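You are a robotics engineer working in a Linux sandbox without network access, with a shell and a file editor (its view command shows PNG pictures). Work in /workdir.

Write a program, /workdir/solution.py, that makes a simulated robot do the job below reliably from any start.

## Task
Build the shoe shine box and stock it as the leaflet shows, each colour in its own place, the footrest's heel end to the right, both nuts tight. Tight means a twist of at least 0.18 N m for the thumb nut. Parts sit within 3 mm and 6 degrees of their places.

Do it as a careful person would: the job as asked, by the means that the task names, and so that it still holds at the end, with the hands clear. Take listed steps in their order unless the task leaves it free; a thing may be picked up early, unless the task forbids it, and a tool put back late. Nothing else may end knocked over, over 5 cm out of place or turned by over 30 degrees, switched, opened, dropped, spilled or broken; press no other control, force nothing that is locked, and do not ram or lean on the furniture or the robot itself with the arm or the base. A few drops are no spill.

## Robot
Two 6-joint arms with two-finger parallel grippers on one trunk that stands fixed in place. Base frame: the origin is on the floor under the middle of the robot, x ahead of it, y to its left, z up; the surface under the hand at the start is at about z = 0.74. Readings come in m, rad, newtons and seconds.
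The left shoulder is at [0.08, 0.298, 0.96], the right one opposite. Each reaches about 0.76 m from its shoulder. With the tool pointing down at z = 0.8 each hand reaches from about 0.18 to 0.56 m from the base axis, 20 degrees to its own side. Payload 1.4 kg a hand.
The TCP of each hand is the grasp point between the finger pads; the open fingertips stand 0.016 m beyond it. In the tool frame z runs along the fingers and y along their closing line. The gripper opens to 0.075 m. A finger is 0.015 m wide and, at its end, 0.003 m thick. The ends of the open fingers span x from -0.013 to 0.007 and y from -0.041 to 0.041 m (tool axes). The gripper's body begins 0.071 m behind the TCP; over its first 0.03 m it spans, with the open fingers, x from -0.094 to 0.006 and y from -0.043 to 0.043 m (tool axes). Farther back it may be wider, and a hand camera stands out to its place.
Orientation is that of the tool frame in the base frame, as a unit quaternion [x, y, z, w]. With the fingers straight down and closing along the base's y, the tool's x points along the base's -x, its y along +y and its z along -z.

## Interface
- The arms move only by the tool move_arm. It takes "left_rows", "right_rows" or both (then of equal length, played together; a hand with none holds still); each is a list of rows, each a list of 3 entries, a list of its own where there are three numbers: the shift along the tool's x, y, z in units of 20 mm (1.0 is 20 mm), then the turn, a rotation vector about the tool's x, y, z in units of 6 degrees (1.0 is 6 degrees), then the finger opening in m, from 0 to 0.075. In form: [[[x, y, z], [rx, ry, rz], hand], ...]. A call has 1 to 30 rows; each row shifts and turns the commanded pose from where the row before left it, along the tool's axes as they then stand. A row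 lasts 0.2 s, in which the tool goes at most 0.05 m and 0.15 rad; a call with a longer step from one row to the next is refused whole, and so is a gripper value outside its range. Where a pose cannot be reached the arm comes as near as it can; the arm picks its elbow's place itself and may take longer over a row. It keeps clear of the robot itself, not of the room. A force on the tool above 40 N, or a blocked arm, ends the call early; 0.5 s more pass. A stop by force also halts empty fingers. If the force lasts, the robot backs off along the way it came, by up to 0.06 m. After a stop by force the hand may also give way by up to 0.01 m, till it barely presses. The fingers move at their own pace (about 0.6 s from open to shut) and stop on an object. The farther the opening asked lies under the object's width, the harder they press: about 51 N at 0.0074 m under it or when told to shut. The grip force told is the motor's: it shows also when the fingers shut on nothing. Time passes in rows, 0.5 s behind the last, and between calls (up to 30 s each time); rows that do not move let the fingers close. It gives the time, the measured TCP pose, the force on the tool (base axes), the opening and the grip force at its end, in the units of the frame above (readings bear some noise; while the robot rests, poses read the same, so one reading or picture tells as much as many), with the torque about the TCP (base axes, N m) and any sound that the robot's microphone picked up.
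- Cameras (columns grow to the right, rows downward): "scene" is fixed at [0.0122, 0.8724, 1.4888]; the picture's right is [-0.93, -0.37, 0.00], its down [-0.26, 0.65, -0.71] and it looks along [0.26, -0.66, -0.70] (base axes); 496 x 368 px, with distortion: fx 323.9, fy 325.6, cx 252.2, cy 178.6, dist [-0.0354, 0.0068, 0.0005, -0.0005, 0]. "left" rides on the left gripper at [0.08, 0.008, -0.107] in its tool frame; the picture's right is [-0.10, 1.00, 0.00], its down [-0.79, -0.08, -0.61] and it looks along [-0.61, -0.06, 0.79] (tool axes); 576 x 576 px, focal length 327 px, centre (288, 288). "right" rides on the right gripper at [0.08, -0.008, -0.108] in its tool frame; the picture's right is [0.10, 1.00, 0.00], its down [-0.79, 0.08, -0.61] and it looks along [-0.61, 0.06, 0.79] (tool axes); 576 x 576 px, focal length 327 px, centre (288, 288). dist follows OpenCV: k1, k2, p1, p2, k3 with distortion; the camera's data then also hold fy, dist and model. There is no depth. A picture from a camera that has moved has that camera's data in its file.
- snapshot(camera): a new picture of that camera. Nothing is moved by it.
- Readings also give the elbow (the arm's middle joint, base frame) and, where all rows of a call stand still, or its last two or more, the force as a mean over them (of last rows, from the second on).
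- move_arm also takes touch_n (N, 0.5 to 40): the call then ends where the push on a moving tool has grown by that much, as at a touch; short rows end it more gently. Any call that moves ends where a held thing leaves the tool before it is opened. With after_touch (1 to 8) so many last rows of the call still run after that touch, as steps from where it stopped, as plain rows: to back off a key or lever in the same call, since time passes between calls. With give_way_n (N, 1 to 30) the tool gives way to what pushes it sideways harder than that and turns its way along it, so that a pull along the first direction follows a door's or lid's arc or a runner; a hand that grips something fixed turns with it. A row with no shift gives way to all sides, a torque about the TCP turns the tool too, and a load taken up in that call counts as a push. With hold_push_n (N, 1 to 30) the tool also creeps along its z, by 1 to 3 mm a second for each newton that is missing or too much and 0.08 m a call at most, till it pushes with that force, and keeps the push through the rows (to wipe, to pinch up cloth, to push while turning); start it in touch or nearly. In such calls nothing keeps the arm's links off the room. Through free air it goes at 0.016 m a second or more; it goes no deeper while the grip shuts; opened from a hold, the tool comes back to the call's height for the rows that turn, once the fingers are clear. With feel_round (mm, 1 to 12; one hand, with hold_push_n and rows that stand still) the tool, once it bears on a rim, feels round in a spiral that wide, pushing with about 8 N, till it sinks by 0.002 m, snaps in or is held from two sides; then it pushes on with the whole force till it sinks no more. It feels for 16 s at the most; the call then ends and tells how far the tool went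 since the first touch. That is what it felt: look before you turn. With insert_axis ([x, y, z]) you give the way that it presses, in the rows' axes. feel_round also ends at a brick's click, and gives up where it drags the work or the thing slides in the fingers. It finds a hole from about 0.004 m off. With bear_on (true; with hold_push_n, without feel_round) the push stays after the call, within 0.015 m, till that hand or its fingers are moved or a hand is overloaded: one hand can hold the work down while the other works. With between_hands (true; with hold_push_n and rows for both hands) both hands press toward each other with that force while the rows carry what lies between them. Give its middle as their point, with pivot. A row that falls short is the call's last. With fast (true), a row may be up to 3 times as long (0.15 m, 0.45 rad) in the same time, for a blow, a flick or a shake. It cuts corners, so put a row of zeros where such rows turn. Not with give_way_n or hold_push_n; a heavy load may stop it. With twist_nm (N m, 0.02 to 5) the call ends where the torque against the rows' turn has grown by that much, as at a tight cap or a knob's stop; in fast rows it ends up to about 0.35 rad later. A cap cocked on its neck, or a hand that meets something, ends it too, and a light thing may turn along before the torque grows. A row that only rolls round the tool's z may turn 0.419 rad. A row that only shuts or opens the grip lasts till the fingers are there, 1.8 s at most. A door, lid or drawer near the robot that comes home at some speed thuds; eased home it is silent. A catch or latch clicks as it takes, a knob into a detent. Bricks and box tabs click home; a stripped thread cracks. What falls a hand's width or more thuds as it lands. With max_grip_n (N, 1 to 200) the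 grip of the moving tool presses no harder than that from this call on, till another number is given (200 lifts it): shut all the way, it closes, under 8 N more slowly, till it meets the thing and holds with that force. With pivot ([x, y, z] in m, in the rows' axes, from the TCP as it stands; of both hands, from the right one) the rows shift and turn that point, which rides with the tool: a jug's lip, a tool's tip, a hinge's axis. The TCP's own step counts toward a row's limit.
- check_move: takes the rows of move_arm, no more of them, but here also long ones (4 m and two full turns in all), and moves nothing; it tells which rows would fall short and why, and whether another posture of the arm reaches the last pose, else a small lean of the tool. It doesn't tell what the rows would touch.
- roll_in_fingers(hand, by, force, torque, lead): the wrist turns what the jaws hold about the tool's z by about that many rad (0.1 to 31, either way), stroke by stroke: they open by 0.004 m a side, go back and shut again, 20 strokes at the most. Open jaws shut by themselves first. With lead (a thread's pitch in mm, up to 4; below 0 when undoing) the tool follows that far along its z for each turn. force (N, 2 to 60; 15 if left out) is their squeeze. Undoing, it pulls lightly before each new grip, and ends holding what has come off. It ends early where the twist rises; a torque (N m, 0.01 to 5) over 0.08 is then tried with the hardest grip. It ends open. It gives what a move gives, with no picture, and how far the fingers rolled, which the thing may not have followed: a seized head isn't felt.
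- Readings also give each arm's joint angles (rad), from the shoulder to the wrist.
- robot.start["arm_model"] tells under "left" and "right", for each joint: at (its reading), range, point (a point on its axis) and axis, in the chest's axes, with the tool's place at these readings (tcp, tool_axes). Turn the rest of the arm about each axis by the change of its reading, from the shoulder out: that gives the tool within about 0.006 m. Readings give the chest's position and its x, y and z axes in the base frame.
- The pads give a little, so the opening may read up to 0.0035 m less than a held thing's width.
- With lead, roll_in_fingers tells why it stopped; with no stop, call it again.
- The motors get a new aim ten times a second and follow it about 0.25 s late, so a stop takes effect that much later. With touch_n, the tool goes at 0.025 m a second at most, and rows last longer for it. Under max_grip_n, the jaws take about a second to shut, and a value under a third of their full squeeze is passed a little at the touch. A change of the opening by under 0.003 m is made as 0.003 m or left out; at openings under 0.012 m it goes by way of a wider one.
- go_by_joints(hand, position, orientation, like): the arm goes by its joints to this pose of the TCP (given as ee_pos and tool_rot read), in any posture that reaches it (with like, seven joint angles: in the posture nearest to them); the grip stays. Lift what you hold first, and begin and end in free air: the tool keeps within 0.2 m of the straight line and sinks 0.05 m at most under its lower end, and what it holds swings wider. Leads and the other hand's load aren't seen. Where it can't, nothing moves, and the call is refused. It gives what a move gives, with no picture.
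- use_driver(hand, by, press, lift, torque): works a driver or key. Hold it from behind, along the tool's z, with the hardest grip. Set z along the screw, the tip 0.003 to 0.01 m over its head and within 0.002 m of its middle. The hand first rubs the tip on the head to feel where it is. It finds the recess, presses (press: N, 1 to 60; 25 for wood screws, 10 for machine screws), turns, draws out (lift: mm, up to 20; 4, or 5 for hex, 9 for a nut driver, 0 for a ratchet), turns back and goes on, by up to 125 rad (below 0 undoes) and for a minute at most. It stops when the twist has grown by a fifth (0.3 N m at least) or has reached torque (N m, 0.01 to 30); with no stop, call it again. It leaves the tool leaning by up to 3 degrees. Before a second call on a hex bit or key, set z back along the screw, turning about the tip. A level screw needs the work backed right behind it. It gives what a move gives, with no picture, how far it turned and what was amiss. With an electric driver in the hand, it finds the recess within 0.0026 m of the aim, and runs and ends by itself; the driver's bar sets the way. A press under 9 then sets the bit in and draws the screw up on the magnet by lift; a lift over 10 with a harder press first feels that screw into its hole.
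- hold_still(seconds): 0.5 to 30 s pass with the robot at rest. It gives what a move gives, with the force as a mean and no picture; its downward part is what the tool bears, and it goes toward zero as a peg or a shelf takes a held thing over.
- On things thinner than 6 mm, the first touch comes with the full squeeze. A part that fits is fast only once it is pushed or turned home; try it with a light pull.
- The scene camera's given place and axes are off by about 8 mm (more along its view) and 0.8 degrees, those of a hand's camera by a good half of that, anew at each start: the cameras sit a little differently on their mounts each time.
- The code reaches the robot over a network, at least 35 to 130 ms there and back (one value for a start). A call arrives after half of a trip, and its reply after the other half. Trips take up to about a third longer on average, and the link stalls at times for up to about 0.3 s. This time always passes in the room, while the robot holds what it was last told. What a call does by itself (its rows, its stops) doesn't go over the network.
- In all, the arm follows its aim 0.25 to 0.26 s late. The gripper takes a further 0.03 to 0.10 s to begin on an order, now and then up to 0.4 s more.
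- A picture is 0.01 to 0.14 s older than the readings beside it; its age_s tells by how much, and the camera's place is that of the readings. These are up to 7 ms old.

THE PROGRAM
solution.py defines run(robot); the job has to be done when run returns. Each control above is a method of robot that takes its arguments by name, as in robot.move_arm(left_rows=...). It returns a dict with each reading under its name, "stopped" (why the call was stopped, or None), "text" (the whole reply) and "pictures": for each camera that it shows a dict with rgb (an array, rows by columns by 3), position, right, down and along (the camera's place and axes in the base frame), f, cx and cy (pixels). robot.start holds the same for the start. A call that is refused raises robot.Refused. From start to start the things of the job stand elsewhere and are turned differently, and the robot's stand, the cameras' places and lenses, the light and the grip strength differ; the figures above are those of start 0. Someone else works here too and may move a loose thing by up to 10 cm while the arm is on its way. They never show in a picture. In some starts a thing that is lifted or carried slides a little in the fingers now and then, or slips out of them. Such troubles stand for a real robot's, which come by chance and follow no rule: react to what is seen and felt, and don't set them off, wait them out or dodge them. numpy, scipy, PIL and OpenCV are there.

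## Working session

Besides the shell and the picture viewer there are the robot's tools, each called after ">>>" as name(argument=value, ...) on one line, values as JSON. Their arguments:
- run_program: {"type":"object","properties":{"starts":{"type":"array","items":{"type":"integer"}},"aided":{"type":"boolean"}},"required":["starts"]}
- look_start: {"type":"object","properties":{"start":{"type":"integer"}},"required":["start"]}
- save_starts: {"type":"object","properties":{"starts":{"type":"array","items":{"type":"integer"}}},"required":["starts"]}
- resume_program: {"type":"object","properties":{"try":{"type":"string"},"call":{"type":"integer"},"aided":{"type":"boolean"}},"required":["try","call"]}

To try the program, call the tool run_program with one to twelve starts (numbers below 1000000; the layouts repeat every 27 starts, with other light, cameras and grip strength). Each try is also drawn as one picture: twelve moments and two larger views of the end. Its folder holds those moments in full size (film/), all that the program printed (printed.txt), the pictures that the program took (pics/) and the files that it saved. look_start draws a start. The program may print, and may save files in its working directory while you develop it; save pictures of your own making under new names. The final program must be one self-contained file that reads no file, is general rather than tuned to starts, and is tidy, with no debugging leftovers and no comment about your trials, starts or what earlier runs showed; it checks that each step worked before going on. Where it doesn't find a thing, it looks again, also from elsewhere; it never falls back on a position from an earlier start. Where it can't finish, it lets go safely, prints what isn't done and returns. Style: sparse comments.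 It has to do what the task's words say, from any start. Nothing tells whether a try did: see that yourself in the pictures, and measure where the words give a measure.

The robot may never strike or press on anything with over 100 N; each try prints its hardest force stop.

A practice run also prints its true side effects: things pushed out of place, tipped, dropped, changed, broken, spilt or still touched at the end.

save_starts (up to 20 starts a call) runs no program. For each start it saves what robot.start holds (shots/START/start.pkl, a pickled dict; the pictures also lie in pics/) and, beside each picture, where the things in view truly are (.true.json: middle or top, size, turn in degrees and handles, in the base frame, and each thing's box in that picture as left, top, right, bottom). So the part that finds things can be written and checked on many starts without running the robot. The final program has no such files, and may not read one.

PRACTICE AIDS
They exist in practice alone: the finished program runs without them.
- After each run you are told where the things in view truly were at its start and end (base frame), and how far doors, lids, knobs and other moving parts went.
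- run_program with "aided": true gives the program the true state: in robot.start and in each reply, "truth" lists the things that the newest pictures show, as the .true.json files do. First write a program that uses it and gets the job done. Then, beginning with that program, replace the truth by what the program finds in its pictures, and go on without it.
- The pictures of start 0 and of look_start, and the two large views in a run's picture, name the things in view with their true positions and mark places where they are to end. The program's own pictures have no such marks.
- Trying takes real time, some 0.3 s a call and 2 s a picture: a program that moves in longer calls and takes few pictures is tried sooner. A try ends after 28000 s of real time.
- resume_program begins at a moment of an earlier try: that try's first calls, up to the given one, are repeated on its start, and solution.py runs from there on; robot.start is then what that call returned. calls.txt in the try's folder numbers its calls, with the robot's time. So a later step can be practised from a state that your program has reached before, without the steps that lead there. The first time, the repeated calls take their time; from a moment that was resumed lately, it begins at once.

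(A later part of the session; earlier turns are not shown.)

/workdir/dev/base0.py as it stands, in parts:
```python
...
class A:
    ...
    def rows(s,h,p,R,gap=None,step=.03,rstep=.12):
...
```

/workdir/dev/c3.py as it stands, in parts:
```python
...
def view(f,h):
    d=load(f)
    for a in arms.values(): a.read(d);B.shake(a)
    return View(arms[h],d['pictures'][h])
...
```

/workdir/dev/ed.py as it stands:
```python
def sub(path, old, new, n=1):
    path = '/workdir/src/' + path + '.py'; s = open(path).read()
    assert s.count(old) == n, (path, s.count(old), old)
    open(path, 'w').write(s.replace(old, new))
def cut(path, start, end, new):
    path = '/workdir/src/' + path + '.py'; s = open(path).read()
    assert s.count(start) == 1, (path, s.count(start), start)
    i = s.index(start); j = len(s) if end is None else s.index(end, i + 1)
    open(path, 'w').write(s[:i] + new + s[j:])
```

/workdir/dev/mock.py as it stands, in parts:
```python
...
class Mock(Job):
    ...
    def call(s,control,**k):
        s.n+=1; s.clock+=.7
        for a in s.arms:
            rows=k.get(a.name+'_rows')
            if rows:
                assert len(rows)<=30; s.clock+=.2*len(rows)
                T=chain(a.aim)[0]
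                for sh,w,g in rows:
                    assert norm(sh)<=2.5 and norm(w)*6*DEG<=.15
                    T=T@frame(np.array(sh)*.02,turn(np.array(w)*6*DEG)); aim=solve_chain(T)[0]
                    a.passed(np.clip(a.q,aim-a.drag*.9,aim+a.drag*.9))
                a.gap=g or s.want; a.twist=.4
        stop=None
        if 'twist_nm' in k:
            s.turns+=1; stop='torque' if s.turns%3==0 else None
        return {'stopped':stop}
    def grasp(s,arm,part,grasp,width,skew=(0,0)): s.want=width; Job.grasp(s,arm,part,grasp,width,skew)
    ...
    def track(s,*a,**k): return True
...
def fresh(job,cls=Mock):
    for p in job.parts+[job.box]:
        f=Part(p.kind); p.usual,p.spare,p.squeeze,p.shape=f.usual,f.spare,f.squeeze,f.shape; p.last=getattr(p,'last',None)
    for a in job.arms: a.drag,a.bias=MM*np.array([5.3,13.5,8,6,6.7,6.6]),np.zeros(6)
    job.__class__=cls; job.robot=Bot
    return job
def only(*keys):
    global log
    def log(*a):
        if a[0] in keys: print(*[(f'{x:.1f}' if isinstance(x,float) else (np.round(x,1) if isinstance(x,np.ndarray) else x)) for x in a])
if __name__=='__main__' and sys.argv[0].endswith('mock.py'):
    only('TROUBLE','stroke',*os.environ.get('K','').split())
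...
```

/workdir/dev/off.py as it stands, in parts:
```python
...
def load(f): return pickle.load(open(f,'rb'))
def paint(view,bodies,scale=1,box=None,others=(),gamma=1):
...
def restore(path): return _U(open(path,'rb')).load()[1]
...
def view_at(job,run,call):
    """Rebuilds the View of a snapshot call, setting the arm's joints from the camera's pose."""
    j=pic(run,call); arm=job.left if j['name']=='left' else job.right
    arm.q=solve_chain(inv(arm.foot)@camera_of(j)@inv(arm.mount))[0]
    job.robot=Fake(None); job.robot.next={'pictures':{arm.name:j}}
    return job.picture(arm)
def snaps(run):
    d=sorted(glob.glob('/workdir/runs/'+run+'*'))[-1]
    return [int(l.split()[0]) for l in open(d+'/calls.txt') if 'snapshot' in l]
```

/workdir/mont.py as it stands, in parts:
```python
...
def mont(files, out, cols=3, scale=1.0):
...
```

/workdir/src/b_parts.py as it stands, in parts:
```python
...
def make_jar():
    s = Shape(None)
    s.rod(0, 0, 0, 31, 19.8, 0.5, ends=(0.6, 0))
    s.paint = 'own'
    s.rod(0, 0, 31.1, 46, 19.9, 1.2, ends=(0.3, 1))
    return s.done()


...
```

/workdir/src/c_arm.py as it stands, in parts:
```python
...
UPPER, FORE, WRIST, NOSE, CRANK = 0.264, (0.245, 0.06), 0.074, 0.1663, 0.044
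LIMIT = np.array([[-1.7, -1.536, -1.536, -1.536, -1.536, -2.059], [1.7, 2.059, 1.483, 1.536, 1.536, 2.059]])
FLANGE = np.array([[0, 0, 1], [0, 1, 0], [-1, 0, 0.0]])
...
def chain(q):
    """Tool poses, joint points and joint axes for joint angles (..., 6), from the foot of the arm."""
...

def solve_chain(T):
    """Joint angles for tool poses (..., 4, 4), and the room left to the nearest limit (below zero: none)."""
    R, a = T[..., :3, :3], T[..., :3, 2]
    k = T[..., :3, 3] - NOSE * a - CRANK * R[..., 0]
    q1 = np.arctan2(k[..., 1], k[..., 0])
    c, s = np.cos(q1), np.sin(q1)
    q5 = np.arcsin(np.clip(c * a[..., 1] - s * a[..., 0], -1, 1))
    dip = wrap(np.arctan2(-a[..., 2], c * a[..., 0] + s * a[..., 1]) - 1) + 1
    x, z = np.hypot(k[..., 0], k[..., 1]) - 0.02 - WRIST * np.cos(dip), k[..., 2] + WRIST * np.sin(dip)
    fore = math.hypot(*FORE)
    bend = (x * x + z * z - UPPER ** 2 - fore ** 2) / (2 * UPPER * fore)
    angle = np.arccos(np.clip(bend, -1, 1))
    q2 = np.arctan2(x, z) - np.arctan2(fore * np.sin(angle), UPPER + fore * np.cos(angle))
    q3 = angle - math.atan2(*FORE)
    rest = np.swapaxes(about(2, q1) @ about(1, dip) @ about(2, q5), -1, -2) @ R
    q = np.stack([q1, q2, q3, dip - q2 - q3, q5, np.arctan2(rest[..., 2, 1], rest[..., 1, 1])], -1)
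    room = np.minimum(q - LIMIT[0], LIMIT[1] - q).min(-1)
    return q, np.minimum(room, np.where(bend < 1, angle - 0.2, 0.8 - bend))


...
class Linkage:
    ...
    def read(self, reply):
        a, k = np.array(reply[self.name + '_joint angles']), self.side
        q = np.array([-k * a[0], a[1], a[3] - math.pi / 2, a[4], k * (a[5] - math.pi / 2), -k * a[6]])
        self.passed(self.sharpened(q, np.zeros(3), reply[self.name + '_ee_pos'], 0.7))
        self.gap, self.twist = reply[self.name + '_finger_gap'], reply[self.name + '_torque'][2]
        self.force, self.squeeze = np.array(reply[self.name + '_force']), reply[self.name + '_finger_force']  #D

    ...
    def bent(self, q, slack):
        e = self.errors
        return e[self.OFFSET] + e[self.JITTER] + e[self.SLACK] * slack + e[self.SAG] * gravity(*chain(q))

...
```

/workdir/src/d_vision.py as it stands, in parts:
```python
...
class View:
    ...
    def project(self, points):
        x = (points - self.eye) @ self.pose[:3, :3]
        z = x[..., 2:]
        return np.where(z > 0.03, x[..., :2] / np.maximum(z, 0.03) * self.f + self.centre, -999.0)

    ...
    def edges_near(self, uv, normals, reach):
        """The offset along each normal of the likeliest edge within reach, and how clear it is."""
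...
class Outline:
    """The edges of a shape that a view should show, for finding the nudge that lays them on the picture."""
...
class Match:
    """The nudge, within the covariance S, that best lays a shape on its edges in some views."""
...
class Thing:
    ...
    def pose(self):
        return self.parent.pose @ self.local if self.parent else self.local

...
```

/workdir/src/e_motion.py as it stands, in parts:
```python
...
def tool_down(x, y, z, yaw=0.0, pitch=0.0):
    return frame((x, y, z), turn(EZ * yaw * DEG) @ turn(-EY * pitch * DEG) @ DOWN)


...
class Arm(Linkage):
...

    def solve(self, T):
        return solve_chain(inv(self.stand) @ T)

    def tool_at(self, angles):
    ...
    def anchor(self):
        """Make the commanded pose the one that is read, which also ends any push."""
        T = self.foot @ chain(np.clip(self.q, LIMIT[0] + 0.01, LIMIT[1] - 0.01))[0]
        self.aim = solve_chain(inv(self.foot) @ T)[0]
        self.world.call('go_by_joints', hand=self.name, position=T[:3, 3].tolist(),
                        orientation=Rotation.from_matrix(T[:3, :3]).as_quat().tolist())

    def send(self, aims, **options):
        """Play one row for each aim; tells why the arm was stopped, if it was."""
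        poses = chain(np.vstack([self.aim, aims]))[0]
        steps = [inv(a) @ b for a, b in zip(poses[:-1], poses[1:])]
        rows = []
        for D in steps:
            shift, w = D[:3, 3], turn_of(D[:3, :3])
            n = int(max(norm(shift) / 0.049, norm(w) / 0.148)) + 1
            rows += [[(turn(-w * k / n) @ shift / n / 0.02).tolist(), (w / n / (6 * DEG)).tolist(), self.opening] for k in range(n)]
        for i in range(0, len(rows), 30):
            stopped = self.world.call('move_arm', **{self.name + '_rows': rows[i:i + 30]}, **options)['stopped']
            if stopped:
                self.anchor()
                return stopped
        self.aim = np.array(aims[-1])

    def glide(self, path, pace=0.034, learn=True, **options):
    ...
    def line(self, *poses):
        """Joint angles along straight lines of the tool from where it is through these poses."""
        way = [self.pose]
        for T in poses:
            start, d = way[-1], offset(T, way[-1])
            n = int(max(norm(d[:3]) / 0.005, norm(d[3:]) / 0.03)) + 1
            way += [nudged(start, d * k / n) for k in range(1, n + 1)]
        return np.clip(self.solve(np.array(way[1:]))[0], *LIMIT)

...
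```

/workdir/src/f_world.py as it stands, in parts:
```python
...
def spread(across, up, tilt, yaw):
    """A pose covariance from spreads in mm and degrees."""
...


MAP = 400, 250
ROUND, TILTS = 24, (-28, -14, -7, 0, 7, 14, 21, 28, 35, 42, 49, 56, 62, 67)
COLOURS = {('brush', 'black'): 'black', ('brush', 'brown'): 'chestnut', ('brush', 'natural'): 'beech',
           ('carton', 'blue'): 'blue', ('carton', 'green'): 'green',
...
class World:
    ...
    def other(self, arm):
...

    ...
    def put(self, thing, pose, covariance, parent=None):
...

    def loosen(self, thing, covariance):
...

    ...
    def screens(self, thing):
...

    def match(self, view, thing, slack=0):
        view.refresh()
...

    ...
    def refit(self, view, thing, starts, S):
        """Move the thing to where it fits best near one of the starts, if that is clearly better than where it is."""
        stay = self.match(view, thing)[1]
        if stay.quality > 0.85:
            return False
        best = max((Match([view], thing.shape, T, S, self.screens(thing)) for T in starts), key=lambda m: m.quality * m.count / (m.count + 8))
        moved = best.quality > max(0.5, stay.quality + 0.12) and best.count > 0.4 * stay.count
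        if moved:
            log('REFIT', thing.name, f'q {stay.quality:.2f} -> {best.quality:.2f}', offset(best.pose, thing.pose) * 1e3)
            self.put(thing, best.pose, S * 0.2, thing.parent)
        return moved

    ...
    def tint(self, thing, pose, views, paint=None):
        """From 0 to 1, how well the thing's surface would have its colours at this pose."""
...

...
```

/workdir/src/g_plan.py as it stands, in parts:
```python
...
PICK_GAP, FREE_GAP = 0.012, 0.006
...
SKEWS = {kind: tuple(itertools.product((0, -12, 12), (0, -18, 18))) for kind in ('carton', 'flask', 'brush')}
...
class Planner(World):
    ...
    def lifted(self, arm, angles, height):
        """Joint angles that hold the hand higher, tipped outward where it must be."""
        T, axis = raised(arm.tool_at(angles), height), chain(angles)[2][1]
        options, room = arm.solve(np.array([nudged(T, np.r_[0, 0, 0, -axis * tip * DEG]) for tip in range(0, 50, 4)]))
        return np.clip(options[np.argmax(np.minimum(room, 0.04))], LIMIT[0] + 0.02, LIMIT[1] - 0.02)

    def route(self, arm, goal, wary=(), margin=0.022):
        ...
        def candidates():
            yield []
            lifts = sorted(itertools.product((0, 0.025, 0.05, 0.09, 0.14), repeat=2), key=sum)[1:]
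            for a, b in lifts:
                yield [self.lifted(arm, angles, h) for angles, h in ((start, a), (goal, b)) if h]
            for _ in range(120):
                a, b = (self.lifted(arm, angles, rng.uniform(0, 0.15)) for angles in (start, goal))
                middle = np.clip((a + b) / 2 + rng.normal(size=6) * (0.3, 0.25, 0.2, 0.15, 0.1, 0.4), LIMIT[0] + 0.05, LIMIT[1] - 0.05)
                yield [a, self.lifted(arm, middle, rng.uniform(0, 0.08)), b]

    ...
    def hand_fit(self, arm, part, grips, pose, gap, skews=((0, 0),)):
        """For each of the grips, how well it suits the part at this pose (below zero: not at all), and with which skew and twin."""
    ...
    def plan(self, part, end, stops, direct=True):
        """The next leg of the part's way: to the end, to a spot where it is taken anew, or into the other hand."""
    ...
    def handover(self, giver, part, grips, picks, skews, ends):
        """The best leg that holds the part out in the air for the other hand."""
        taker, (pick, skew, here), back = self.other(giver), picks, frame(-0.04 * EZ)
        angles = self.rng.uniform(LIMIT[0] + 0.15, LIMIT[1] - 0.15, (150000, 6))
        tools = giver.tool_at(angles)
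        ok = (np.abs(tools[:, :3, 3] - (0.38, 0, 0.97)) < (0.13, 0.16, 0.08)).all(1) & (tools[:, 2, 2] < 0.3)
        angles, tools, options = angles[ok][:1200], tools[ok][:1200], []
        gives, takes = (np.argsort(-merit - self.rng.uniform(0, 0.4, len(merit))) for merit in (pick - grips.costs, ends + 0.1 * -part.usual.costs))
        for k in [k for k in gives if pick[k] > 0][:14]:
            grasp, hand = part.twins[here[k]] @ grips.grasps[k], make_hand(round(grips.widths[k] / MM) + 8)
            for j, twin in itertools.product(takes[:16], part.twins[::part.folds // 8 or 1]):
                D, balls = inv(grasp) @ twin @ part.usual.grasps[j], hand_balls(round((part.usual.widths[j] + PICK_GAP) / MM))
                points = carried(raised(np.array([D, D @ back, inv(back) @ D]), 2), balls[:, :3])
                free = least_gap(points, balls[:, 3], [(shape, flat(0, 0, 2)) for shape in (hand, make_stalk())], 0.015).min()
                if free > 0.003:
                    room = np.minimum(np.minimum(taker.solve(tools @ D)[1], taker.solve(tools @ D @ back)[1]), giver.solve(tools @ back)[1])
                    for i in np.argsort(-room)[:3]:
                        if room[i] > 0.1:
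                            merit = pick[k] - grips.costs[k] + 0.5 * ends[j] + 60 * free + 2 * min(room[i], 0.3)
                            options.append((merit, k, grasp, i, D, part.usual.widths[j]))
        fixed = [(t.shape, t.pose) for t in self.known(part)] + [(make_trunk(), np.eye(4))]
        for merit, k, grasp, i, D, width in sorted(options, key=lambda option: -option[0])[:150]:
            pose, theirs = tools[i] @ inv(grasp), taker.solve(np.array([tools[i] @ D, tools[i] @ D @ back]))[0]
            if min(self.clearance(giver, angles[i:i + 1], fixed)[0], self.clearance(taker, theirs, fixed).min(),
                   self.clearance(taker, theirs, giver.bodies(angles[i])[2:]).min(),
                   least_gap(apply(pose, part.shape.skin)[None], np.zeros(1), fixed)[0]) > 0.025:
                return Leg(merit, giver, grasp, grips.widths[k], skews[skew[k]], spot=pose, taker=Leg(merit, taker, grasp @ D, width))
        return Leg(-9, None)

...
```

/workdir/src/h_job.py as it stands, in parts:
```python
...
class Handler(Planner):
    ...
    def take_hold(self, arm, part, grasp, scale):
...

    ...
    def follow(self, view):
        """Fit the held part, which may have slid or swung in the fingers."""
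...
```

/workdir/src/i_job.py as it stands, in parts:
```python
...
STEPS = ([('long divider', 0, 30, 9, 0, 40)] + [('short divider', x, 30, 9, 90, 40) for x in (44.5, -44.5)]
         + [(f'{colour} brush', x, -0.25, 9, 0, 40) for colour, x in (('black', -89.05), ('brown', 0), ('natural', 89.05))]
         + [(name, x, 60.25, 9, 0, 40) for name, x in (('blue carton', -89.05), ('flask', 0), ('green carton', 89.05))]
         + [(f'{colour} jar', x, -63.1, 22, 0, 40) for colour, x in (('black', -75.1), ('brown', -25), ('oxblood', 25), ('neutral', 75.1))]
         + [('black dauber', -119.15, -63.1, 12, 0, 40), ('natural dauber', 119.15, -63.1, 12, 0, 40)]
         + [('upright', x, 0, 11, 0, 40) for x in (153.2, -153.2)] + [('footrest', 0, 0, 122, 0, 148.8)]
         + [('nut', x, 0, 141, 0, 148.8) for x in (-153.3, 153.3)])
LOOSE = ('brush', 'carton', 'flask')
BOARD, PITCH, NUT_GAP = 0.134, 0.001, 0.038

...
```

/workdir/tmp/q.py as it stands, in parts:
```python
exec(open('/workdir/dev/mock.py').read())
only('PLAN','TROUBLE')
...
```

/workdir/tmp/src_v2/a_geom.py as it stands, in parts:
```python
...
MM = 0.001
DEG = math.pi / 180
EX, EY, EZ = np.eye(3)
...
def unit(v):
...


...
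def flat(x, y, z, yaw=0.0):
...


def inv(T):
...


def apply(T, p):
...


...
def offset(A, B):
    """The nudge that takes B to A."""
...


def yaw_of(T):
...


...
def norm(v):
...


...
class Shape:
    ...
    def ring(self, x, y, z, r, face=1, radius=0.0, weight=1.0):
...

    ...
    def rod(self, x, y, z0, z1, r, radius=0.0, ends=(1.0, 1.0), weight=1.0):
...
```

```bash
cd /workdir; df -h . | tail -1; du -sh runs; cp -r src tmp/src_v3; sed -n '/^class Belief/,$p' src/d_vision.py; sed -n '/^class View/,/def edges_near/p' src/d_vision.py | head -50; export OMP_NUM_THREADS=1 OPENBLAS_NUM_THREADS=1; cat > tmp/t.py <<'E'
exec(open('dev/mock.py').read().split("if __name__")[0])
only('x')
def kept(self, view, earlier, thing, at, pose):
    o = Outline(view, thing.shape, at, self.screens(thing)(view))
    if not o.count: return 0,0
    there = view.project(apply(pose @ inv(at), o.points))
    telling = o.weights * (np.abs(((there - o.uv) * o.normals).sum(1)) > 1.5)
    (then, was), (now, still) = (v.edges_near(o.uv, o.normals, 2) for v in (earlier, view))
    return (telling * was) @ (np.minimum(2*still,1) * np.exp(-0.5*((now-then)/0.6)**2)) / (telling @ was + 1), telling@was
class J(Job):
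    def refit(self, view, thing, starts, S):
        stay = self.match(view, thing)[1]
        best = max((Match([view], thing.shape, T, S, self.screens(thing)) for T in starts), key=lambda m: m.quality * m.count / (m.count + 8))
        k=kept(self,view,self.prev,thing,stay.pose,best.pose) if self.prev else (0,0)
        gain=best.quality-stay.quality
        if gain>0.06: print(self.c,f'q {stay.quality:.2f} n {stay.count:.0f} -> {best.quality:.2f} n {best.count:.0f} kept {k[0]:.2f} of {k[1]:.0f} tint {self.tint(thing,stay.pose,[view]):.2f} {self.tint(thing,best.pose,[view]):.2f}',(offset(best.pose,thing.pose)*1e3).round())
        if gain>0.12 and k[0]<.45: self.put(thing,best.pose,S*.2,thing.parent); print('   moved')
        self.prev=view
def seq(run,pk,i,a,b):
    job=fresh(restore(f'runs/{run}/{pk}.pk'),J); name,x,y,z,yaw,rim=STEPS[i]; seat=flat(x*MM,y*MM,z*MM,yaw*DEG); print(run,name)
    end=apply(job.box.pose,seat[:3,3]); part=min((p for p in job.parts if p.name==name and p.seat is None),key=lambda p:norm(p.pose[:3,3]-end))
    leg=job.plan(part,job.box.pose@seat,[]); arm=leg.arm; job.prev=None
    o=job.other(arm); o.q=o.solve(tool_down(0.25,0.44*o.side,1.02,20*o.side,8))[0]
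    arm.q=arm.solve(part.pose@leg.grasp)[0]; arm.q=arm.q-arm.bent(arm.q,arm.slack); arm.gap=leg.width-.0008; job.take_hold(arm,part,leg.grasp,1)
    for c in snaps(run):
        if a<=c<=b:
            job.c=c; v=view_at(job,run,c); job.loosen(job.box,spread(.3,0,0,.1)); job.track(v,job.box,.45,spread(2,0,0,1))
            try: job.follow(v)
            except Trouble as e: print(c,e)
seq('020_start3','s9',9,422,470)
seq('020_start3','s13',13,612,650)
seq('020_start14','s2',2,264,312)
seq('020_start14','s1',1,196,212)
seq('020_start3','s1',1,82,96)
seq('020_start3','s6',6,288,310)
E
python3 tmp/t.py
```

```text
/dev/vda        252G  3.2G   78G   4% /
1.6G	runs
class Belief:
    """A Kalman filter over the arms' errors and the poses of all things."""

    FLOOR = np.diag([0.1 * MM] * 3 + [0.0006] * 3) ** 2

    def __init__(self, arms, things):
        self.members, spreads = arms + things, []
        for m in self.members:
            own = list(m.SPREAD) if m in arms else [0.0] * 6
            m.span = slice(len(spreads), len(spreads) + len(own))
            spreads += own
        self.P = np.diag(spreads) ** 2

    def reset(self, span, covariance):
        self.P[span], self.P[:, span] = 0, 0
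        self.P[span, span] = covariance

    def widen(self, span, covariance):
        self.P[span, span] += covariance

    def shake(self, arm):
        """Forget the small error that goes with one posture only."""
        arm.errors[arm.JITTER] = 0
        start = arm.span.start + arm.JITTER.start
        self.reset(slice(start, start + 6), np.diag(arm.SPREAD[arm.JITTER]) ** 2)

    def relative(self, view, thing):
        point, size = thing.pose[:3, 3], len(self.P)
        A = thing.sway(point, size) - view.arm.sway(point, size, True)
        return A, A @ self.P @ A.T + self.FLOOR

    def absorb(self, A, H, g):
        """Learn from the normal equations of a measured nudge."""
        PA = self.P @ A.T
        M = np.linalg.inv(np.eye(6) + H @ (A @ PA + self.FLOOR))
        d = PA @ M @ g
        self.P -= PA @ M @ H @ PA.T
        self.P = (self.P + self.P.T) / 2
        for m in self.members:
            m.nudge(d[m.span])
class View:
    """A hand camera's picture, with where it was taken from and what of the robot stood in it."""

    def __init__(self, arm, picture, far_arm):
        self.arm, self.rgb = arm, np.asarray(picture['rgb'])[:ROWS]
        self.f, self.centre = picture['f'], np.array([picture['cx'], picture['cy']]) - 0.5
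        self.size = np.array(self.rgb.shape[1::-1])
        self.light = cv2.GaussianBlur(LINEAR[self.rgb], (0, 0), 0.7)
        self.q, self.slack, self.gap = arm.q, arm.slack, arm.gap
        self.far_arm, self.fitted = far_arm, False
        self.refresh()

    def refresh(self):
        self.tool = self.arm.pose
        self.pose = self.tool @ self.arm.lens

    def robot(self, hand=True):
        return [(make_hand(round(self.gap / MM)), self.tool, -1.2 * MM)] * hand + self.far_arm + [(make_trunk(), np.eye(4), 0)]

    @property
    def eye(self):
        return self.pose[:3, 3]

    def project(self, points):
        x = (points - self.eye) @ self.pose[:3, :3]
        z = x[..., 2:]
        return np.where(z > 0.03, x[..., :2] / np.maximum(z, 0.03) * self.f + self.centre, -999.0)

    def rays(self, uv):
        return np.concatenate([(uv - self.centre) / self.f, np.ones_like(uv[..., :1])], -1) @ self.pose[:3, :3].T

    def within(self, uv, margin=3):
        return ((uv > margin) & (uv < self.size - 1 - margin)).all(-1)

    def sees(self, points, bodies, margin=3):
        """Which points are in the picture and behind neither the robot nor the (shape, pose, shrink) bodies."""
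        ok = self.within(self.project(points), margin)
        for shape, pose, shrink in bodies:
            if ok.any():
                back = inv(pose)
                ok[ok] = ~shape.hides(apply(back, self.eye), apply(back, points[ok]), shrink)
        return ok

    def flow(self, points, origin):
        """Pixel motion (n, 2, 6) of the points for a nudge about origin."""
        R = self.pose[:3, :3]
        x = (points - self.eye) @ R
        D = (R.T[None, :2] - (x[:, :2] / x[:, 2:])[:, :, None] * R.T[2]) * (self.f / x[:, 2])[:, None, None]
        return np.concatenate([D, cross((points - origin)[:, None], D)], 2)

020_start3 black jar
444 q 0.57 n 60 -> 0.63 n 65 kept 0.67 of 45 tint 0.85 0.85 [  17.   -4.   -8. -131. -445.  -26.]
463 q 0.62 n 60 -> 0.74 n 61 kept 0.69 of 40 tint 0.84 0.84 [  18.   -6.  -11. -169. -500.   -4.]
020_start3 black dauber
614 q 0.73 n 55 -> 0.82 n 54 kept 0.48 of 2 tint 0.91 0.90 [ 4. -1. -9. -5. 10. -2.]
622 q 0.51 n 24 -> 0.68 n 18 kept 0.35 of 11 tint 0.80 0.82 [-10.   5. -16. 113. 325.  33.]
   moved
625 q 0.42 n 63 -> 0.74 n 56 kept 0.36 of 3 tint 0.74 0.83 [  20.   -8.    2. -118. -305.  -16.]
   moved
627 q 0.67 n 55 -> 0.79 n 54 kept 0.00 of 0 tint 0.86 0.89 [ -4.   1.   9.   2. -12.  -8.]
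   moved
640 q 0.64 n 37 -> 0.72 n 40 kept 0.00 of 0 tint 0.86 0.83 [-6.  1.  3. 20. 65. -0.]
643 q 0.66 n 54 -> 0.75 n 56 kept 0.00 of 0 tint 0.85 0.84 [ 3. -1. -5. 11.  0. -3.]
020_start14 short divider
283 q 0.70 n 36 -> 0.90 n 32 kept 0.67 of 12 tint 0.89 0.88 [   4.    0.    5.   10. -170.    0.]
286 q 0.74 n 64 -> 0.88 n 64 kept 0.72 of 11 tint 0.96 0.96 [   6.    0.    4.   11. -163.    1.]
288 q 0.71 n 64 -> 0.88 n 62 kept 0.61 of 12 tint 0.93 0.94 [   6.    0.    4.    9. -177.    1.]
299 q 0.67 n 64 -> 0.87 n 52 kept 0.65 of 15 tint 0.83 0.87 [   6.    0.    3.    5. -228.   14.]
302 q 0.73 n 64 -> 0.87 n 65 kept 0.71 of 11 tint 0.95 0.94 [   6.    0.    6.    8. -220.    4.]
304 q 0.72 n 64 -> 0.87 n 64 kept 0.72 of 11 tint 0.94 0.94 [   6.    0.    5.    6. -180.    3.]
020_start14 short divider
199 q 0.76 n 64 -> 0.86 n 64 kept 0.65 of 2 tint 0.92 0.92 [-1. -0.  2.  2. 15. -7.]
201 q 0.80 n 64 -> 0.89 n 64 kept 0.67 of 2 tint 0.91 0.91 [-2. -0.  1.  2. 24. -7.]
211 q 0.74 n 39 -> 0.88 n 38 kept 0.30 of 11 tint 0.87 0.86 [  -1.   -0.    4.    8. -111.   -3.]
   moved
020_start3 short divider
85 q 0.64 n 99 -> 0.86 n 97 kept 0.08 of 7 tint 0.96 0.97 [  1.  -0.  -5.  -3. -53.  -3.]
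   moved
020_start3 blue carton
291 q 0.73 n 116 -> 0.80 n 118 kept 0.00 of 0 tint 0.96 0.96 [-1. -4. -5.  4.  4. -3.]
294 q 0.70 n 117 -> 0.77 n 117 kept 0.00 of 0 tint 0.96 0.96 [ 0.  4. -3. -1.  1. -1.]
296 q 0.61 n 116 -> 0.76 n 118 kept 0.87 of 16 tint 0.96 0.96 [  0.   2.  -4. -20.  -2.   1.]
310 q 0.64 n 116 -> 0.72 n 106 kept 0.00 of 0 tint 0.89 0.89 [-0.  2. -2.  2. -1.  2.]
```

```bash
cd /workdir; export OMP_NUM_THREADS=1 OPENBLAS_NUM_THREADS=1; sed -n '/^class Shape/,/def done/p' src/a_geom.py | grep -A14 -E "def (ring|rod)"; cat > tmp/t.py <<'E'
exec(open('dev/mock.py').read().split("if __name__")[0])
only('x')
ims=[]
def seq(run,pk,i,a,b):
    job=fresh(restore(f'runs/{run}/{pk}.pk'),Job); name,x,y,z,yaw,rim=STEPS[i]; seat=flat(x*MM,y*MM,z*MM,yaw*DEG); print(run,name)
    end=apply(job.box.pose,seat[:3,3]); part=min((p for p in job.parts if p.name==name and p.seat is None),key=lambda p:norm(p.pose[:3,3]-end))
    leg=job.plan(part,job.box.pose@seat,[]); arm=leg.arm; job.prev=None
    o=job.other(arm); o.q=o.solve(tool_down(0.25,0.44*o.side,1.02,20*o.side,8))[0]
    arm.q=arm.solve(part.pose@leg.grasp)[0]; arm.q=arm.q-arm.bent(arm.q,arm.slack); arm.gap=leg.width-.0008; job.take_hold(arm,part,leg.grasp,1)
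    for c in snaps(run):
        if a<=c<=b:
            v=view_at(job,run,c); job.track(v,job.box,.45,spread(2,0,0,1)); job.track(v,part,.4)
    im=np.ascontiguousarray(paint(v,[(part.shape,part.pose)],4,gamma=.7)[::-1,::-1])
    d=apply(inv(part.pose),v.eye); d[2]=0; d=unit(d)*.0198
    for z in range(0,31,5):
        p=v.project(apply(part.pose,d+z*MM*EZ)); cv2.circle(im,tuple(((p+.5)*4).astype(int).tolist()),2,(0,0,255),-1)
    c=((v.project(apply(part.pose,part.shape.middle))+.5)*4).astype(int)
    ims.append(np.ascontiguousarray(im[c[1]-260:c[1]+330,c[0]-230:c[0]+230][::-1,::-1]))
seq('020_start3','s9',9,422,425)
seq('020_start3','s10',10,550,554)
seq('020_start3','s11',11,571,575)
seq('020_start3','s12',12,592,596)
seq('020_start14','s9',9,611,615)
seq('020_start18','s9',9,745,749)
mont(ims,'tmp/a.png',3,.8)
E
python3 tmp/t.py
```

```text
    def ring(self, x, y, z, r, face=1, radius=0.0, weight=1.0):
        n = max(12, 4 * int(round(1.57 * r / self.step)))
        a = (np.arange(n) + 0.5) * 2 * math.pi / n
        out = np.c_[np.cos(a), np.sin(a), 0 * a]
        self._add(out * (r - radius) + (x, y, z - face * radius), cross(EZ, out), out, EZ * face, radius, weight)

    def solid(self, corners):
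        self.hulls.append(np.array(corners, float) * MM)
        self.paints.append(self.paint)

    def block(self, x0, x1, y0, y1, z0, z1, radius=0.0, edges=True, weight=1.0):
        span = np.array([sorted((x0, x1)), sorted((y0, y1)), (z0, z1)], float)
        core = span + np.array([0.3, -0.3]) * radius
        self.solid([(x, y, z) for x in core[0] for y in core[1] for z in core[2]])
        span += np.array([1, -1]) * radius
--
    def rod(self, x, y, z0, z1, r, radius=0.0, ends=(1.0, 1.0), weight=1.0):
        a = np.arange(12) * math.pi / 6
        core = r - 0.3 * radius
        self.solid([(x + core * math.cos(b), y + core * math.sin(b), z) for b in a
                    for z in (z0 + 0.3 * radius, z1 - 0.3 * radius)])
        for side in (1, -1) if weight else ():
            self.line((x, y, z0 + radius), (x, y, z1 - radius), np.zeros(3), EZ * side, r, weight)
        for z, face, w in ((z0, -1, ends[0]), (z1, 1, ends[1])):
            if w:
                self.ring(x, y, z, r, face, radius, w)

    def done(self):
020_start3 black jar
020_start3 brown jar
020_start3 oxblood jar
020_start3 neutral jar
020_start14 black jarTraceback (most recent call last):
  File "/workdir/tmp/t.py", line 23, in <module>
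    seq('020_start14','s9',9,611,615)
    ~~~^^^^^^^^^^^^^^^^^^^^^^^^^^^^^^
  File "/workdir/tmp/t.py", line 6, in seq
    end=apply(job.box.pose,seat[:3,3]); part=min((p for p in job.parts if p.name==name and p.seat is None),key=lambda p:norm(p.pose[:3,3]-end))
                                             ~~~^^^^^^^^^^^^^^^^^^^^^^^^^^^^^^^^^^^^^^^^^^^^^^^^^^^^^^^^^^^^^^^^^^^^^^^^^^^^^^^^^^^^^^^^^^^^^^^
ValueError: min() iterable argument is empty
```

View /workdir/tmp/a.png

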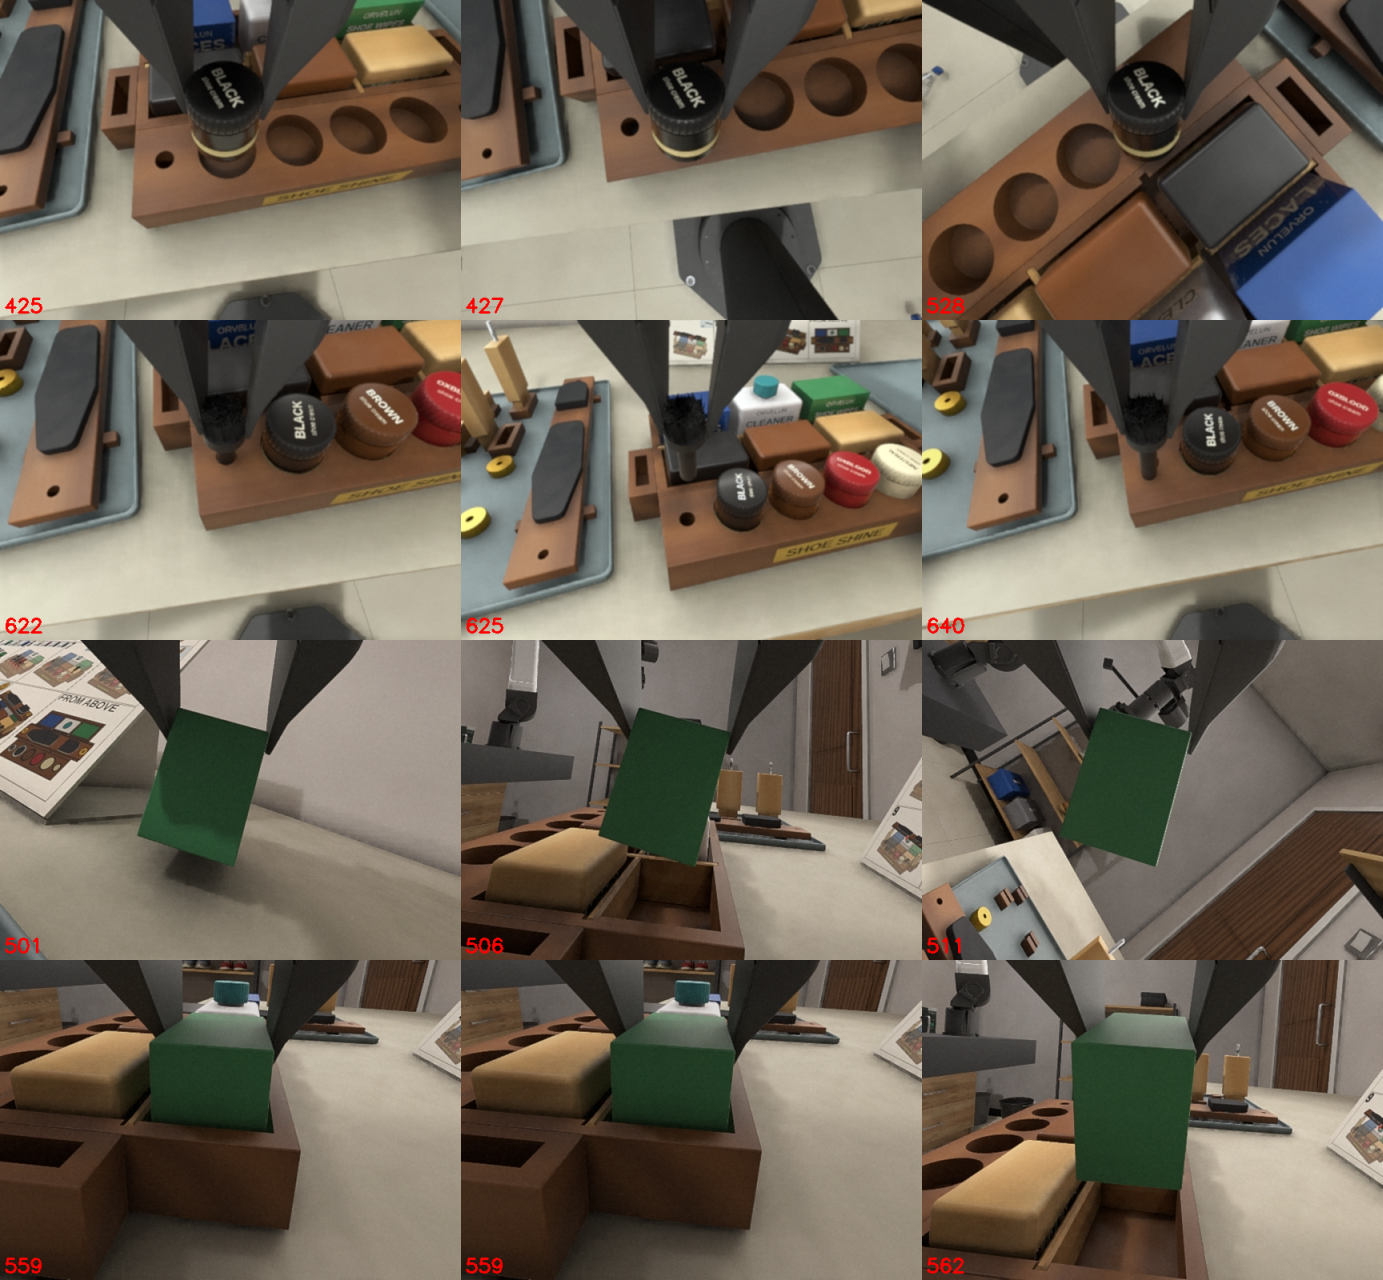

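```bash
cd /workdir; export OMP_NUM_THREADS=1 OPENBLAS_NUM_THREADS=1; sed -i "/020_start14/d; s/3,.8)/5,.62)/" tmp/t.py; python3 tmp/t.py >/dev/null && echo ok
```

```text
ok
```

View /workdir/tmp/a.png

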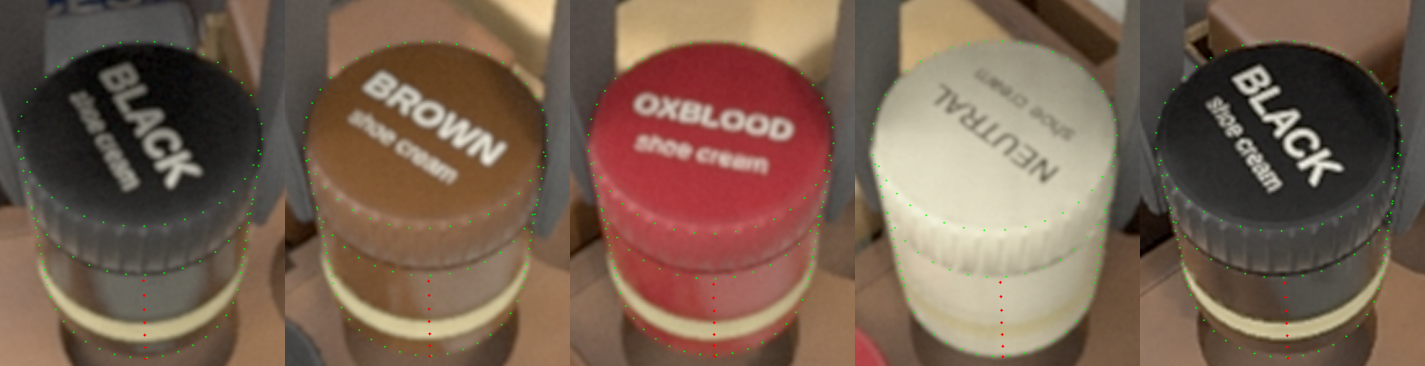

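```bash
cd /workdir; export OMP_NUM_THREADS=1 OPENBLAS_NUM_THREADS=1; cat > tmp/e.py <<'E'
exec(open('dev/ed.py').read())
sub('b_parts',"""    s.rod(0, 0, 0, 31, 19.8, 0.5, ends=(0.6, 0))
""","""    s.rod(0, 0, 0, 31, 19.8, 0.5, ends=(0.6, 0))
    for z in (7.2, 13.8):
        s.ring(0, 0, z, 19.8, -1)
""")
sub('c_arm',"[-1.7, -1.536, -1.536,","[-1.7, -1.536, -1.22,")
sub('c_arm',"def solve_chain(T):","def solve_chain(T, limits=LIMIT):")
sub('c_arm',"np.minimum(q - LIMIT[0], LIMIT[1] - q)","np.minimum(q - limits[0], limits[1] - q)")
sub('e_motion',"""    def solve(self, T):
        return solve_chain(inv(self.stand) @ T)
""","""    def limits(self, margin=0.0):
        \"\"\"The range of the true joint angles; the robot keeps to its limits by its readings.\"\"\"
        error = self.errors[self.OFFSET]
        return LIMIT + (np.maximum(error, -0.03) + margin, np.minimum(error, 0.03) - margin)

    def solve(self, T):
        return solve_chain(inv(self.stand) @ T, self.limits())
""")
sub('e_motion',"[0], *LIMIT)","[0], *self.limits())")
sub('e_motion',"""        poses = chain(np.vstack([self.aim, aims]))[0]
""","""        aims = np.clip(aims, LIMIT[0] + 0.004, LIMIT[1] - 0.004)
        poses = chain(np.vstack([self.aim, aims]))[0]
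""")
sub('e_motion',"""            stopped = self.world.call('move_arm', **{self.name + '_rows': rows[i:i + 30]}, **options)['stopped']
            if stopped:
                self.anchor()
                return stopped
        self.aim = np.array(aims[-1])
""","""            reply = self.world.call('move_arm', **{self.name + '_rows': rows[i:i + 30]}, **options)
            astray = 'out of reach' in reply['text'] or (i + 30 >= len(rows) and np.abs(aims[-1] - self.q).max() > 0.3)
            if reply['stopped'] or astray:
                self.anchor()
                return reply['stopped'] or 'it fell short'
        self.aim = aims[-1]
""")
sub('g_plan',"LIMIT[0] + 0.02, LIMIT[1] - 0.02","*arm.limits(0.02)")
sub('g_plan',"LIMIT[0] + 0.05, LIMIT[1] - 0.05","*arm.limits(0.05)")
sub('g_plan',"LIMIT[0] + 0.15, LIMIT[1] - 0.15","*giver.limits(0.15)")
sub('f_world',"""        moved = best.quality > max(0.5, stay.quality + 0.12) and best.count > 0.4 * stay.count
""","""        gain = 0.12 if thing.kind in DIVIDERS else 0.07 + 0.6 / math.sqrt(best.count + 1) + 0.25 * norm(offset(best.pose, thing.pose)[3:5])
        moved = best.quality > max(0.5, stay.quality + gain) and best.count > 0.4 * stay.count
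""")
sub('f_world',"MAP = 400, 250\n","MAP = 400, 250\nDIVIDERS, LOOSE = ('long divider', 'short divider'), ('brush', 'carton', 'flask')\n")
sub('i_job',"LOOSE = ('brush', 'carton', 'flask')\n","")
E
python3 tmp/e.py; sed -i "s/return {'stopped':stop}/return {'stopped':stop,'text':''}/" dev/mock.py; cat > tmp/t.py <<'E'
exec(open('dev/mock.py').read().split("if __name__")[0])
only('PLAN','TROUBLE')
job=fresh(restore('runs/018_start25/box.pk'))
for name,x,y,z,yaw,rim in STEPS[:6]:
    p=[p for p in job.parts if p.name==name and p.seat is None][0]; p.seat=flat(x*MM,y*MM,z*MM,yaw*DEG); job.put(p,job.box.pose@p.seat,spread(.5,.5,.5,.5),job.box)
print(job.box.pose[:3,3],yaw_of(job.box.pose)/DEG, job.leaflet.pose[:3,3])
name,x,y,z,yaw,rim=STEPS[6]; p=[p for p in job.parts if p.name==name][0]; end=job.box.pose@flat(x*MM,y*MM,z*MM,yaw*DEG)
print(p.pose[:3,3],yaw_of(p.pose)/DEG,end[:3,3])
for arm in job.arms:
    print(job.hand_fit(arm,p,p.usual,end,FREE_GAP)[0].reshape(-1,14).round(1))
print(job.hand_fit(job.right,p,p.usual,p.pose,PICK_GAP,SKEWS['carton'])[0].reshape(-1,14).round(1))
for q in job.parts[:11]: print(q.name,q.pose[:3,3]*1e3,round(yaw_of(q.pose)/DEG))
E
python3 tmp/t.py
```

```text
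[ 0.43 -0.12  0.74] -97.73656123539195 [ 0.71 -0.24  0.74]
[ 0.52 -0.52  0.74] -14.628979335957718 [ 0.5  -0.04  0.75]
[[ 0.7  0.7  0.7 -1.  -1.  -1.  -1.   0.8  0.9  0.9  0.9 -1.  -1.  -1. ]
 [ 0.8  0.8  0.7 -1.  -1.  -1.  -1.   0.8  0.9  0.9  0.9 -1.  -1.  -1. ]
 [ 0.8  0.8  0.7 -1.  -1.  -1.  -1.   0.8  0.9  0.9  0.9  0.9 -1.  -1. ]
 [ 0.7  0.7 -1.  -1.  -1.  -1.  -1.   0.9  0.9  0.9  0.9 -1.  -1.  -1. ]
 [ 0.8  0.7 -1.  -1.  -1.  -1.  -1.   0.9  0.9  0.9  0.9 -1.  -1.  -1. ]
 [ 0.8  0.7 -1.  -1.  -1.  -1.  -1.   0.9  0.9  0.9  0.9  0.9 -1.  -1. ]
 [ 0.6  0.7 -1.  -1.  -1.  -1.   0.7  0.9  0.9  0.9  0.9 -1.  -1.  -1. ]
 [ 0.7  0.7 -1.  -1.  -1.  -1.   0.7  0.9  0.9  0.9  0.9 -1.  -1.  -1. ]
 [ 0.7  0.7 -1.  -1.  -1.  -1.  -1.   0.9  0.9  0.9  0.9  0.9 -1.  -1. ]]
[[-1.  -1.  -1.  -1.  -1.   0.9  0.9  0.9  0.9  0.9  0.9 -1.  -1.  -1. ]
 [-1.  -1.  -1.  -1.  -1.   0.9  0.9  0.9  0.9  0.9  0.9 -1.  -1.  -1. ]
 [-1.  -1.  -1.  -1.  -1.   0.9  0.9  0.9  0.9  0.9  0.9  0.8 -1.  -1. ]
 [-1.  -1.  -1.  -1.   0.8  0.9  0.9  0.9  0.9  0.9  0.9 -1.  -1.  -1. ]
 [-1.  -1.  -1.  -1.   0.8  0.9  0.9  0.9  0.9  0.9  0.9 -1.  -1.  -1. ]
 [-1.  -1.  -1.  -1.   0.8  0.9  0.9  0.9  0.9  0.9  0.9  0.8 -1.  -1. ]
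 [-1.  -1.  -1.  -1.   0.9  0.9  0.9  0.9  0.9  0.9  0.9 -1.  -1.  -1. ]
 [-1.  -1.  -1.  -1.   0.9  0.9  0.9  0.9  0.9  0.9  0.9 -1.  -1.  -1. ]
 [-1.  -1.  -1.  -1.   0.9  0.9  0.9  0.9  0.9  0.9  0.9  0.8 -1.  -1. ]]
[[-0.7 -0.7 -0.7 -0.7  1.   1.2  1.2  1.2  1.2  1.2  1.2  1.2  1.1 -0.7]
 [-0.7 -0.7 -0.7 -0.7  1.   1.2  1.2  1.2  1.2  1.2  1.2  1.2  1.2 -0.7]
 [-0.7 -0.7 -0.7 -0.7  1.   1.2  1.2  1.2  1.2  1.2  1.2  1.2  1.2  1. ]
 [-0.7 -0.7 -0.7  0.6  1.2  1.2  1.2  1.2  1.2  1.2  1.2  1.2  1.1 -0.7]
 [-0.7 -0.7 -0.7  0.7  1.2  1.2  1.2  1.2  1.2  1.2  1.2  1.2  1.2 -0.7]
 [-0.7 -0.7 -0.7  0.8  1.2  1.2  1.2  1.2  1.2  1.2  1.2  1.2  1.2  1. ]
 [-0.7 -0.7 -0.7  1.   1.2  1.2  1.2  1.2  1.2  1.2  0.9  0.9  0.8 -0.7]
 [-0.7 -0.7 -0.7  0.9  1.2  1.2  1.2  1.2  1.2  1.2  0.9  0.9  0.9 -0.7]
 [-0.7 -0.7 -0.7  0.9  1.2  1.2  1.2  1.2  1.2  1.2  1.2  0.9  0.9  0.8]]
footrest [553.65 128.27 754.17] -17
flask [ 494.7  -601.93  743.36] -15
black brush [439.46 -29.36 749.  ] -98
brown brush [ 427.47 -117.6   749.  ] -98
natural brush [ 415.49 -205.84  749.  ] -98
blue carton [ 517.5  -516.67  742.84] -15
green carton [ 657.5  -523.26  740.83] 41
black jar [ 315.96 -500.4   742.99] -16
brown jar [ 350.4  -364.73  744.15] -16
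oxblood jar [ 299.01 -568.81  742.86] -16
neutral jar [ 255.82 -446.09  742.99] -16
```

```bash
cd /workdir; ls dev tmp/*.py; python3 - <<'E'
import json,glob,numpy as np
for s in (3,):
    for f in glob.glob(f'shots/{s}/pics/*.true.json'):
        j=json.load(open(f)); print(f, type(j), len(j)); print(str(j)[:500])
        print([t['name'] for t in (j if isinstance(j,list) else j['things'])])
E
export OMP_NUM_THREADS=1 OPENBLAS_NUM_THREADS=1; K="PLAN RESULT" python3 dev/mock.py 018_start25 2>&1 | tail -22
```

```text
tmp/e.py
tmp/o.py
tmp/q.py
tmp/q2.py
tmp/q3.py
tmp/s.py
tmp/s2.py
tmp/sol_018.py
tmp/sum.py
tmp/t.py

dev:
base0.py
boxfit.py
c1.py
c2.py
c3.py
d1.py
d2.py
e1.py
ed.py
fitlib.py
head.py
kin0.py
lab.py
lab2.py
mock.py
off.py
p1.py
p2.py
parts0.py
pl.py
s1.py
surv0.py
surv1.py
t0.py
t1.py
t2.py
t3.py
t4.py
x1.py
x2.py
x3.py
x4.py
x5.py
x6.py
x7.py
shots/3/pics/000_scene.true.json <class 'dict'> 2
{'time_s': 0.0, 'things': [{'name': 'shine box', 'centre': [0.508, -0.094, 0.76], 'size': [0.332, 0.194, 0.04], 'yaw': -95.0, 'tilt': 0, 'foot_top_z': [0.74, 0.78], 'box': [183, 144, 250, 214]}, {'name': 'long divider', 'centre': [0.517, 0.359, 0.761], 'size': [0.269, 0.005, 0.031], 'yaw': 178.0, 'tilt': 0, 'foot_top_z': [0.746, 0.777], 'box': [153, 272, 235, 288]}, {'name': 'short divider', 'centre': [0.44, 0.317, 0.761], 'size': [0.005, 0.123, 0.031], 'yaw': -92.0, 'tilt': 0, 'foot_top_z': [0.
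['shine box', 'long divider', 'short divider', 'upright', 'short divider', 'upright', 'footrest', 'cream jar', 'cream jar', 'cream jar', 'cream jar', 'dauber', 'dauber', 'shine brush', 'shine brush', 'shine brush']
shots/3/pics/000_right.true.json <class 'dict'> 2
{'time_s': 0.0, 'things': [{'name': 'shine box', 'centre': [0.508, -0.094, 0.76], 'size': [0.332, 0.194, 0.04], 'yaw': -95.0, 'tilt': 0, 'foot_top_z': [0.74, 0.78], 'box': [246, 201, 502, 346]}, {'name': 'long divider', 'centre': [0.517, 0.359, 0.761], 'size': [0.269, 0.005, 0.031], 'yaw': 178.0, 'tilt': 0, 'foot_top_z': [0.746, 0.777]}, {'name': 'short divider', 'centre': [0.44, 0.317, 0.761], 'size': [0.005, 0.123, 0.031], 'yaw': -92.0, 'tilt': 0, 'foot_top_z': [0.746, 0.777]}, {'name': 'uprig
['shine box', 'long divider', 'short divider', 'upright', 'short divider', 'upright', 'footrest', 'cream jar', 'cream jar', 'cream jar', 'cream jar', 'dauber', 'dauber', 'shine brush', 'shine brush', 'shine brush']
shots/3/pics/000_left.true.json <class 'dict'> 2
{'time_s': 0.0, 'things': [{'name': 'shine box', 'centre': [0.508, -0.094, 0.76], 'size': [0.332, 0.194, 0.04], 'yaw': -95.0, 'tilt': 0, 'foot_top_z': [0.74, 0.78], 'box': [0, 296, 65, 417]}, {'name': 'long divider', 'centre': [0.517, 0.359, 0.761], 'size': [0.269, 0.005, 0.031], 'yaw': 178.0, 'tilt': 0, 'foot_top_z': [0.746, 0.777], 'box': [241, 244, 269, 411]}, {'name': 'short divider', 'centre': [0.44, 0.317, 0.761], 'size': [0.005, 0.123, 0.031], 'yaw': -92.0, 'tilt': 0, 'foot_top_z': [0.746
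['shine box', 'long divider', 'short divider', 'upright', 'short divider', 'upright', 'footrest', 'cream jar', 'cream jar', 'cream jar', 'cream jar', 'dauber', 'dauber', 'shine brush', 'shine brush', 'shine brush']
stroke left 19 4.0
TROUBLE nut the left arm was stopped: it fell short
stroke left 19 4.0
TROUBLE nut the left arm was stopped: it fell short
stroke left 19 4.0
TROUBLE nut the left arm was stopped: it fell short
stroke left 19 4.0
TROUBLE nut the left arm was stopped: it fell short
stroke left 19 4.0
TROUBLE nut the left arm was stopped: it fell short
stroke left 19 4.0
TROUBLE nut the left arm was stopped: it fell short
Traceback (most recent call last):
  File "/workdir/dev/mock.py", line 46, in <module>
    for step in STEPS: job.install(*step)
                       ~~~~~~~~~~~^^^^^^^
  File "/workdir/src/i_job.py", line 169, in install
    self.persist(name, lambda troubles: self.advance(part, seat, (rim - z) * MM, troubles % 3 < 2) and (name != 'nut' or self.tighten(part)))
    ~~~~~~~~~~~~^^^^^^^^^^^^^^^^^^^^^^^^^^^^^^^^^^^^^^^^^^^^^^^^^^^^^^^^^^^^^^^^^^^^^^^^^^^^^^^^^^^^^^^^^^^^^^^^^^^^^^^^^^^^^^^^^^^^^^^^^^^^^
  File "/workdir/src/i_job.py", line 161, in persist
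    raise Lost(f'the {what} could not be done')
Lost: the nut could not be done
```

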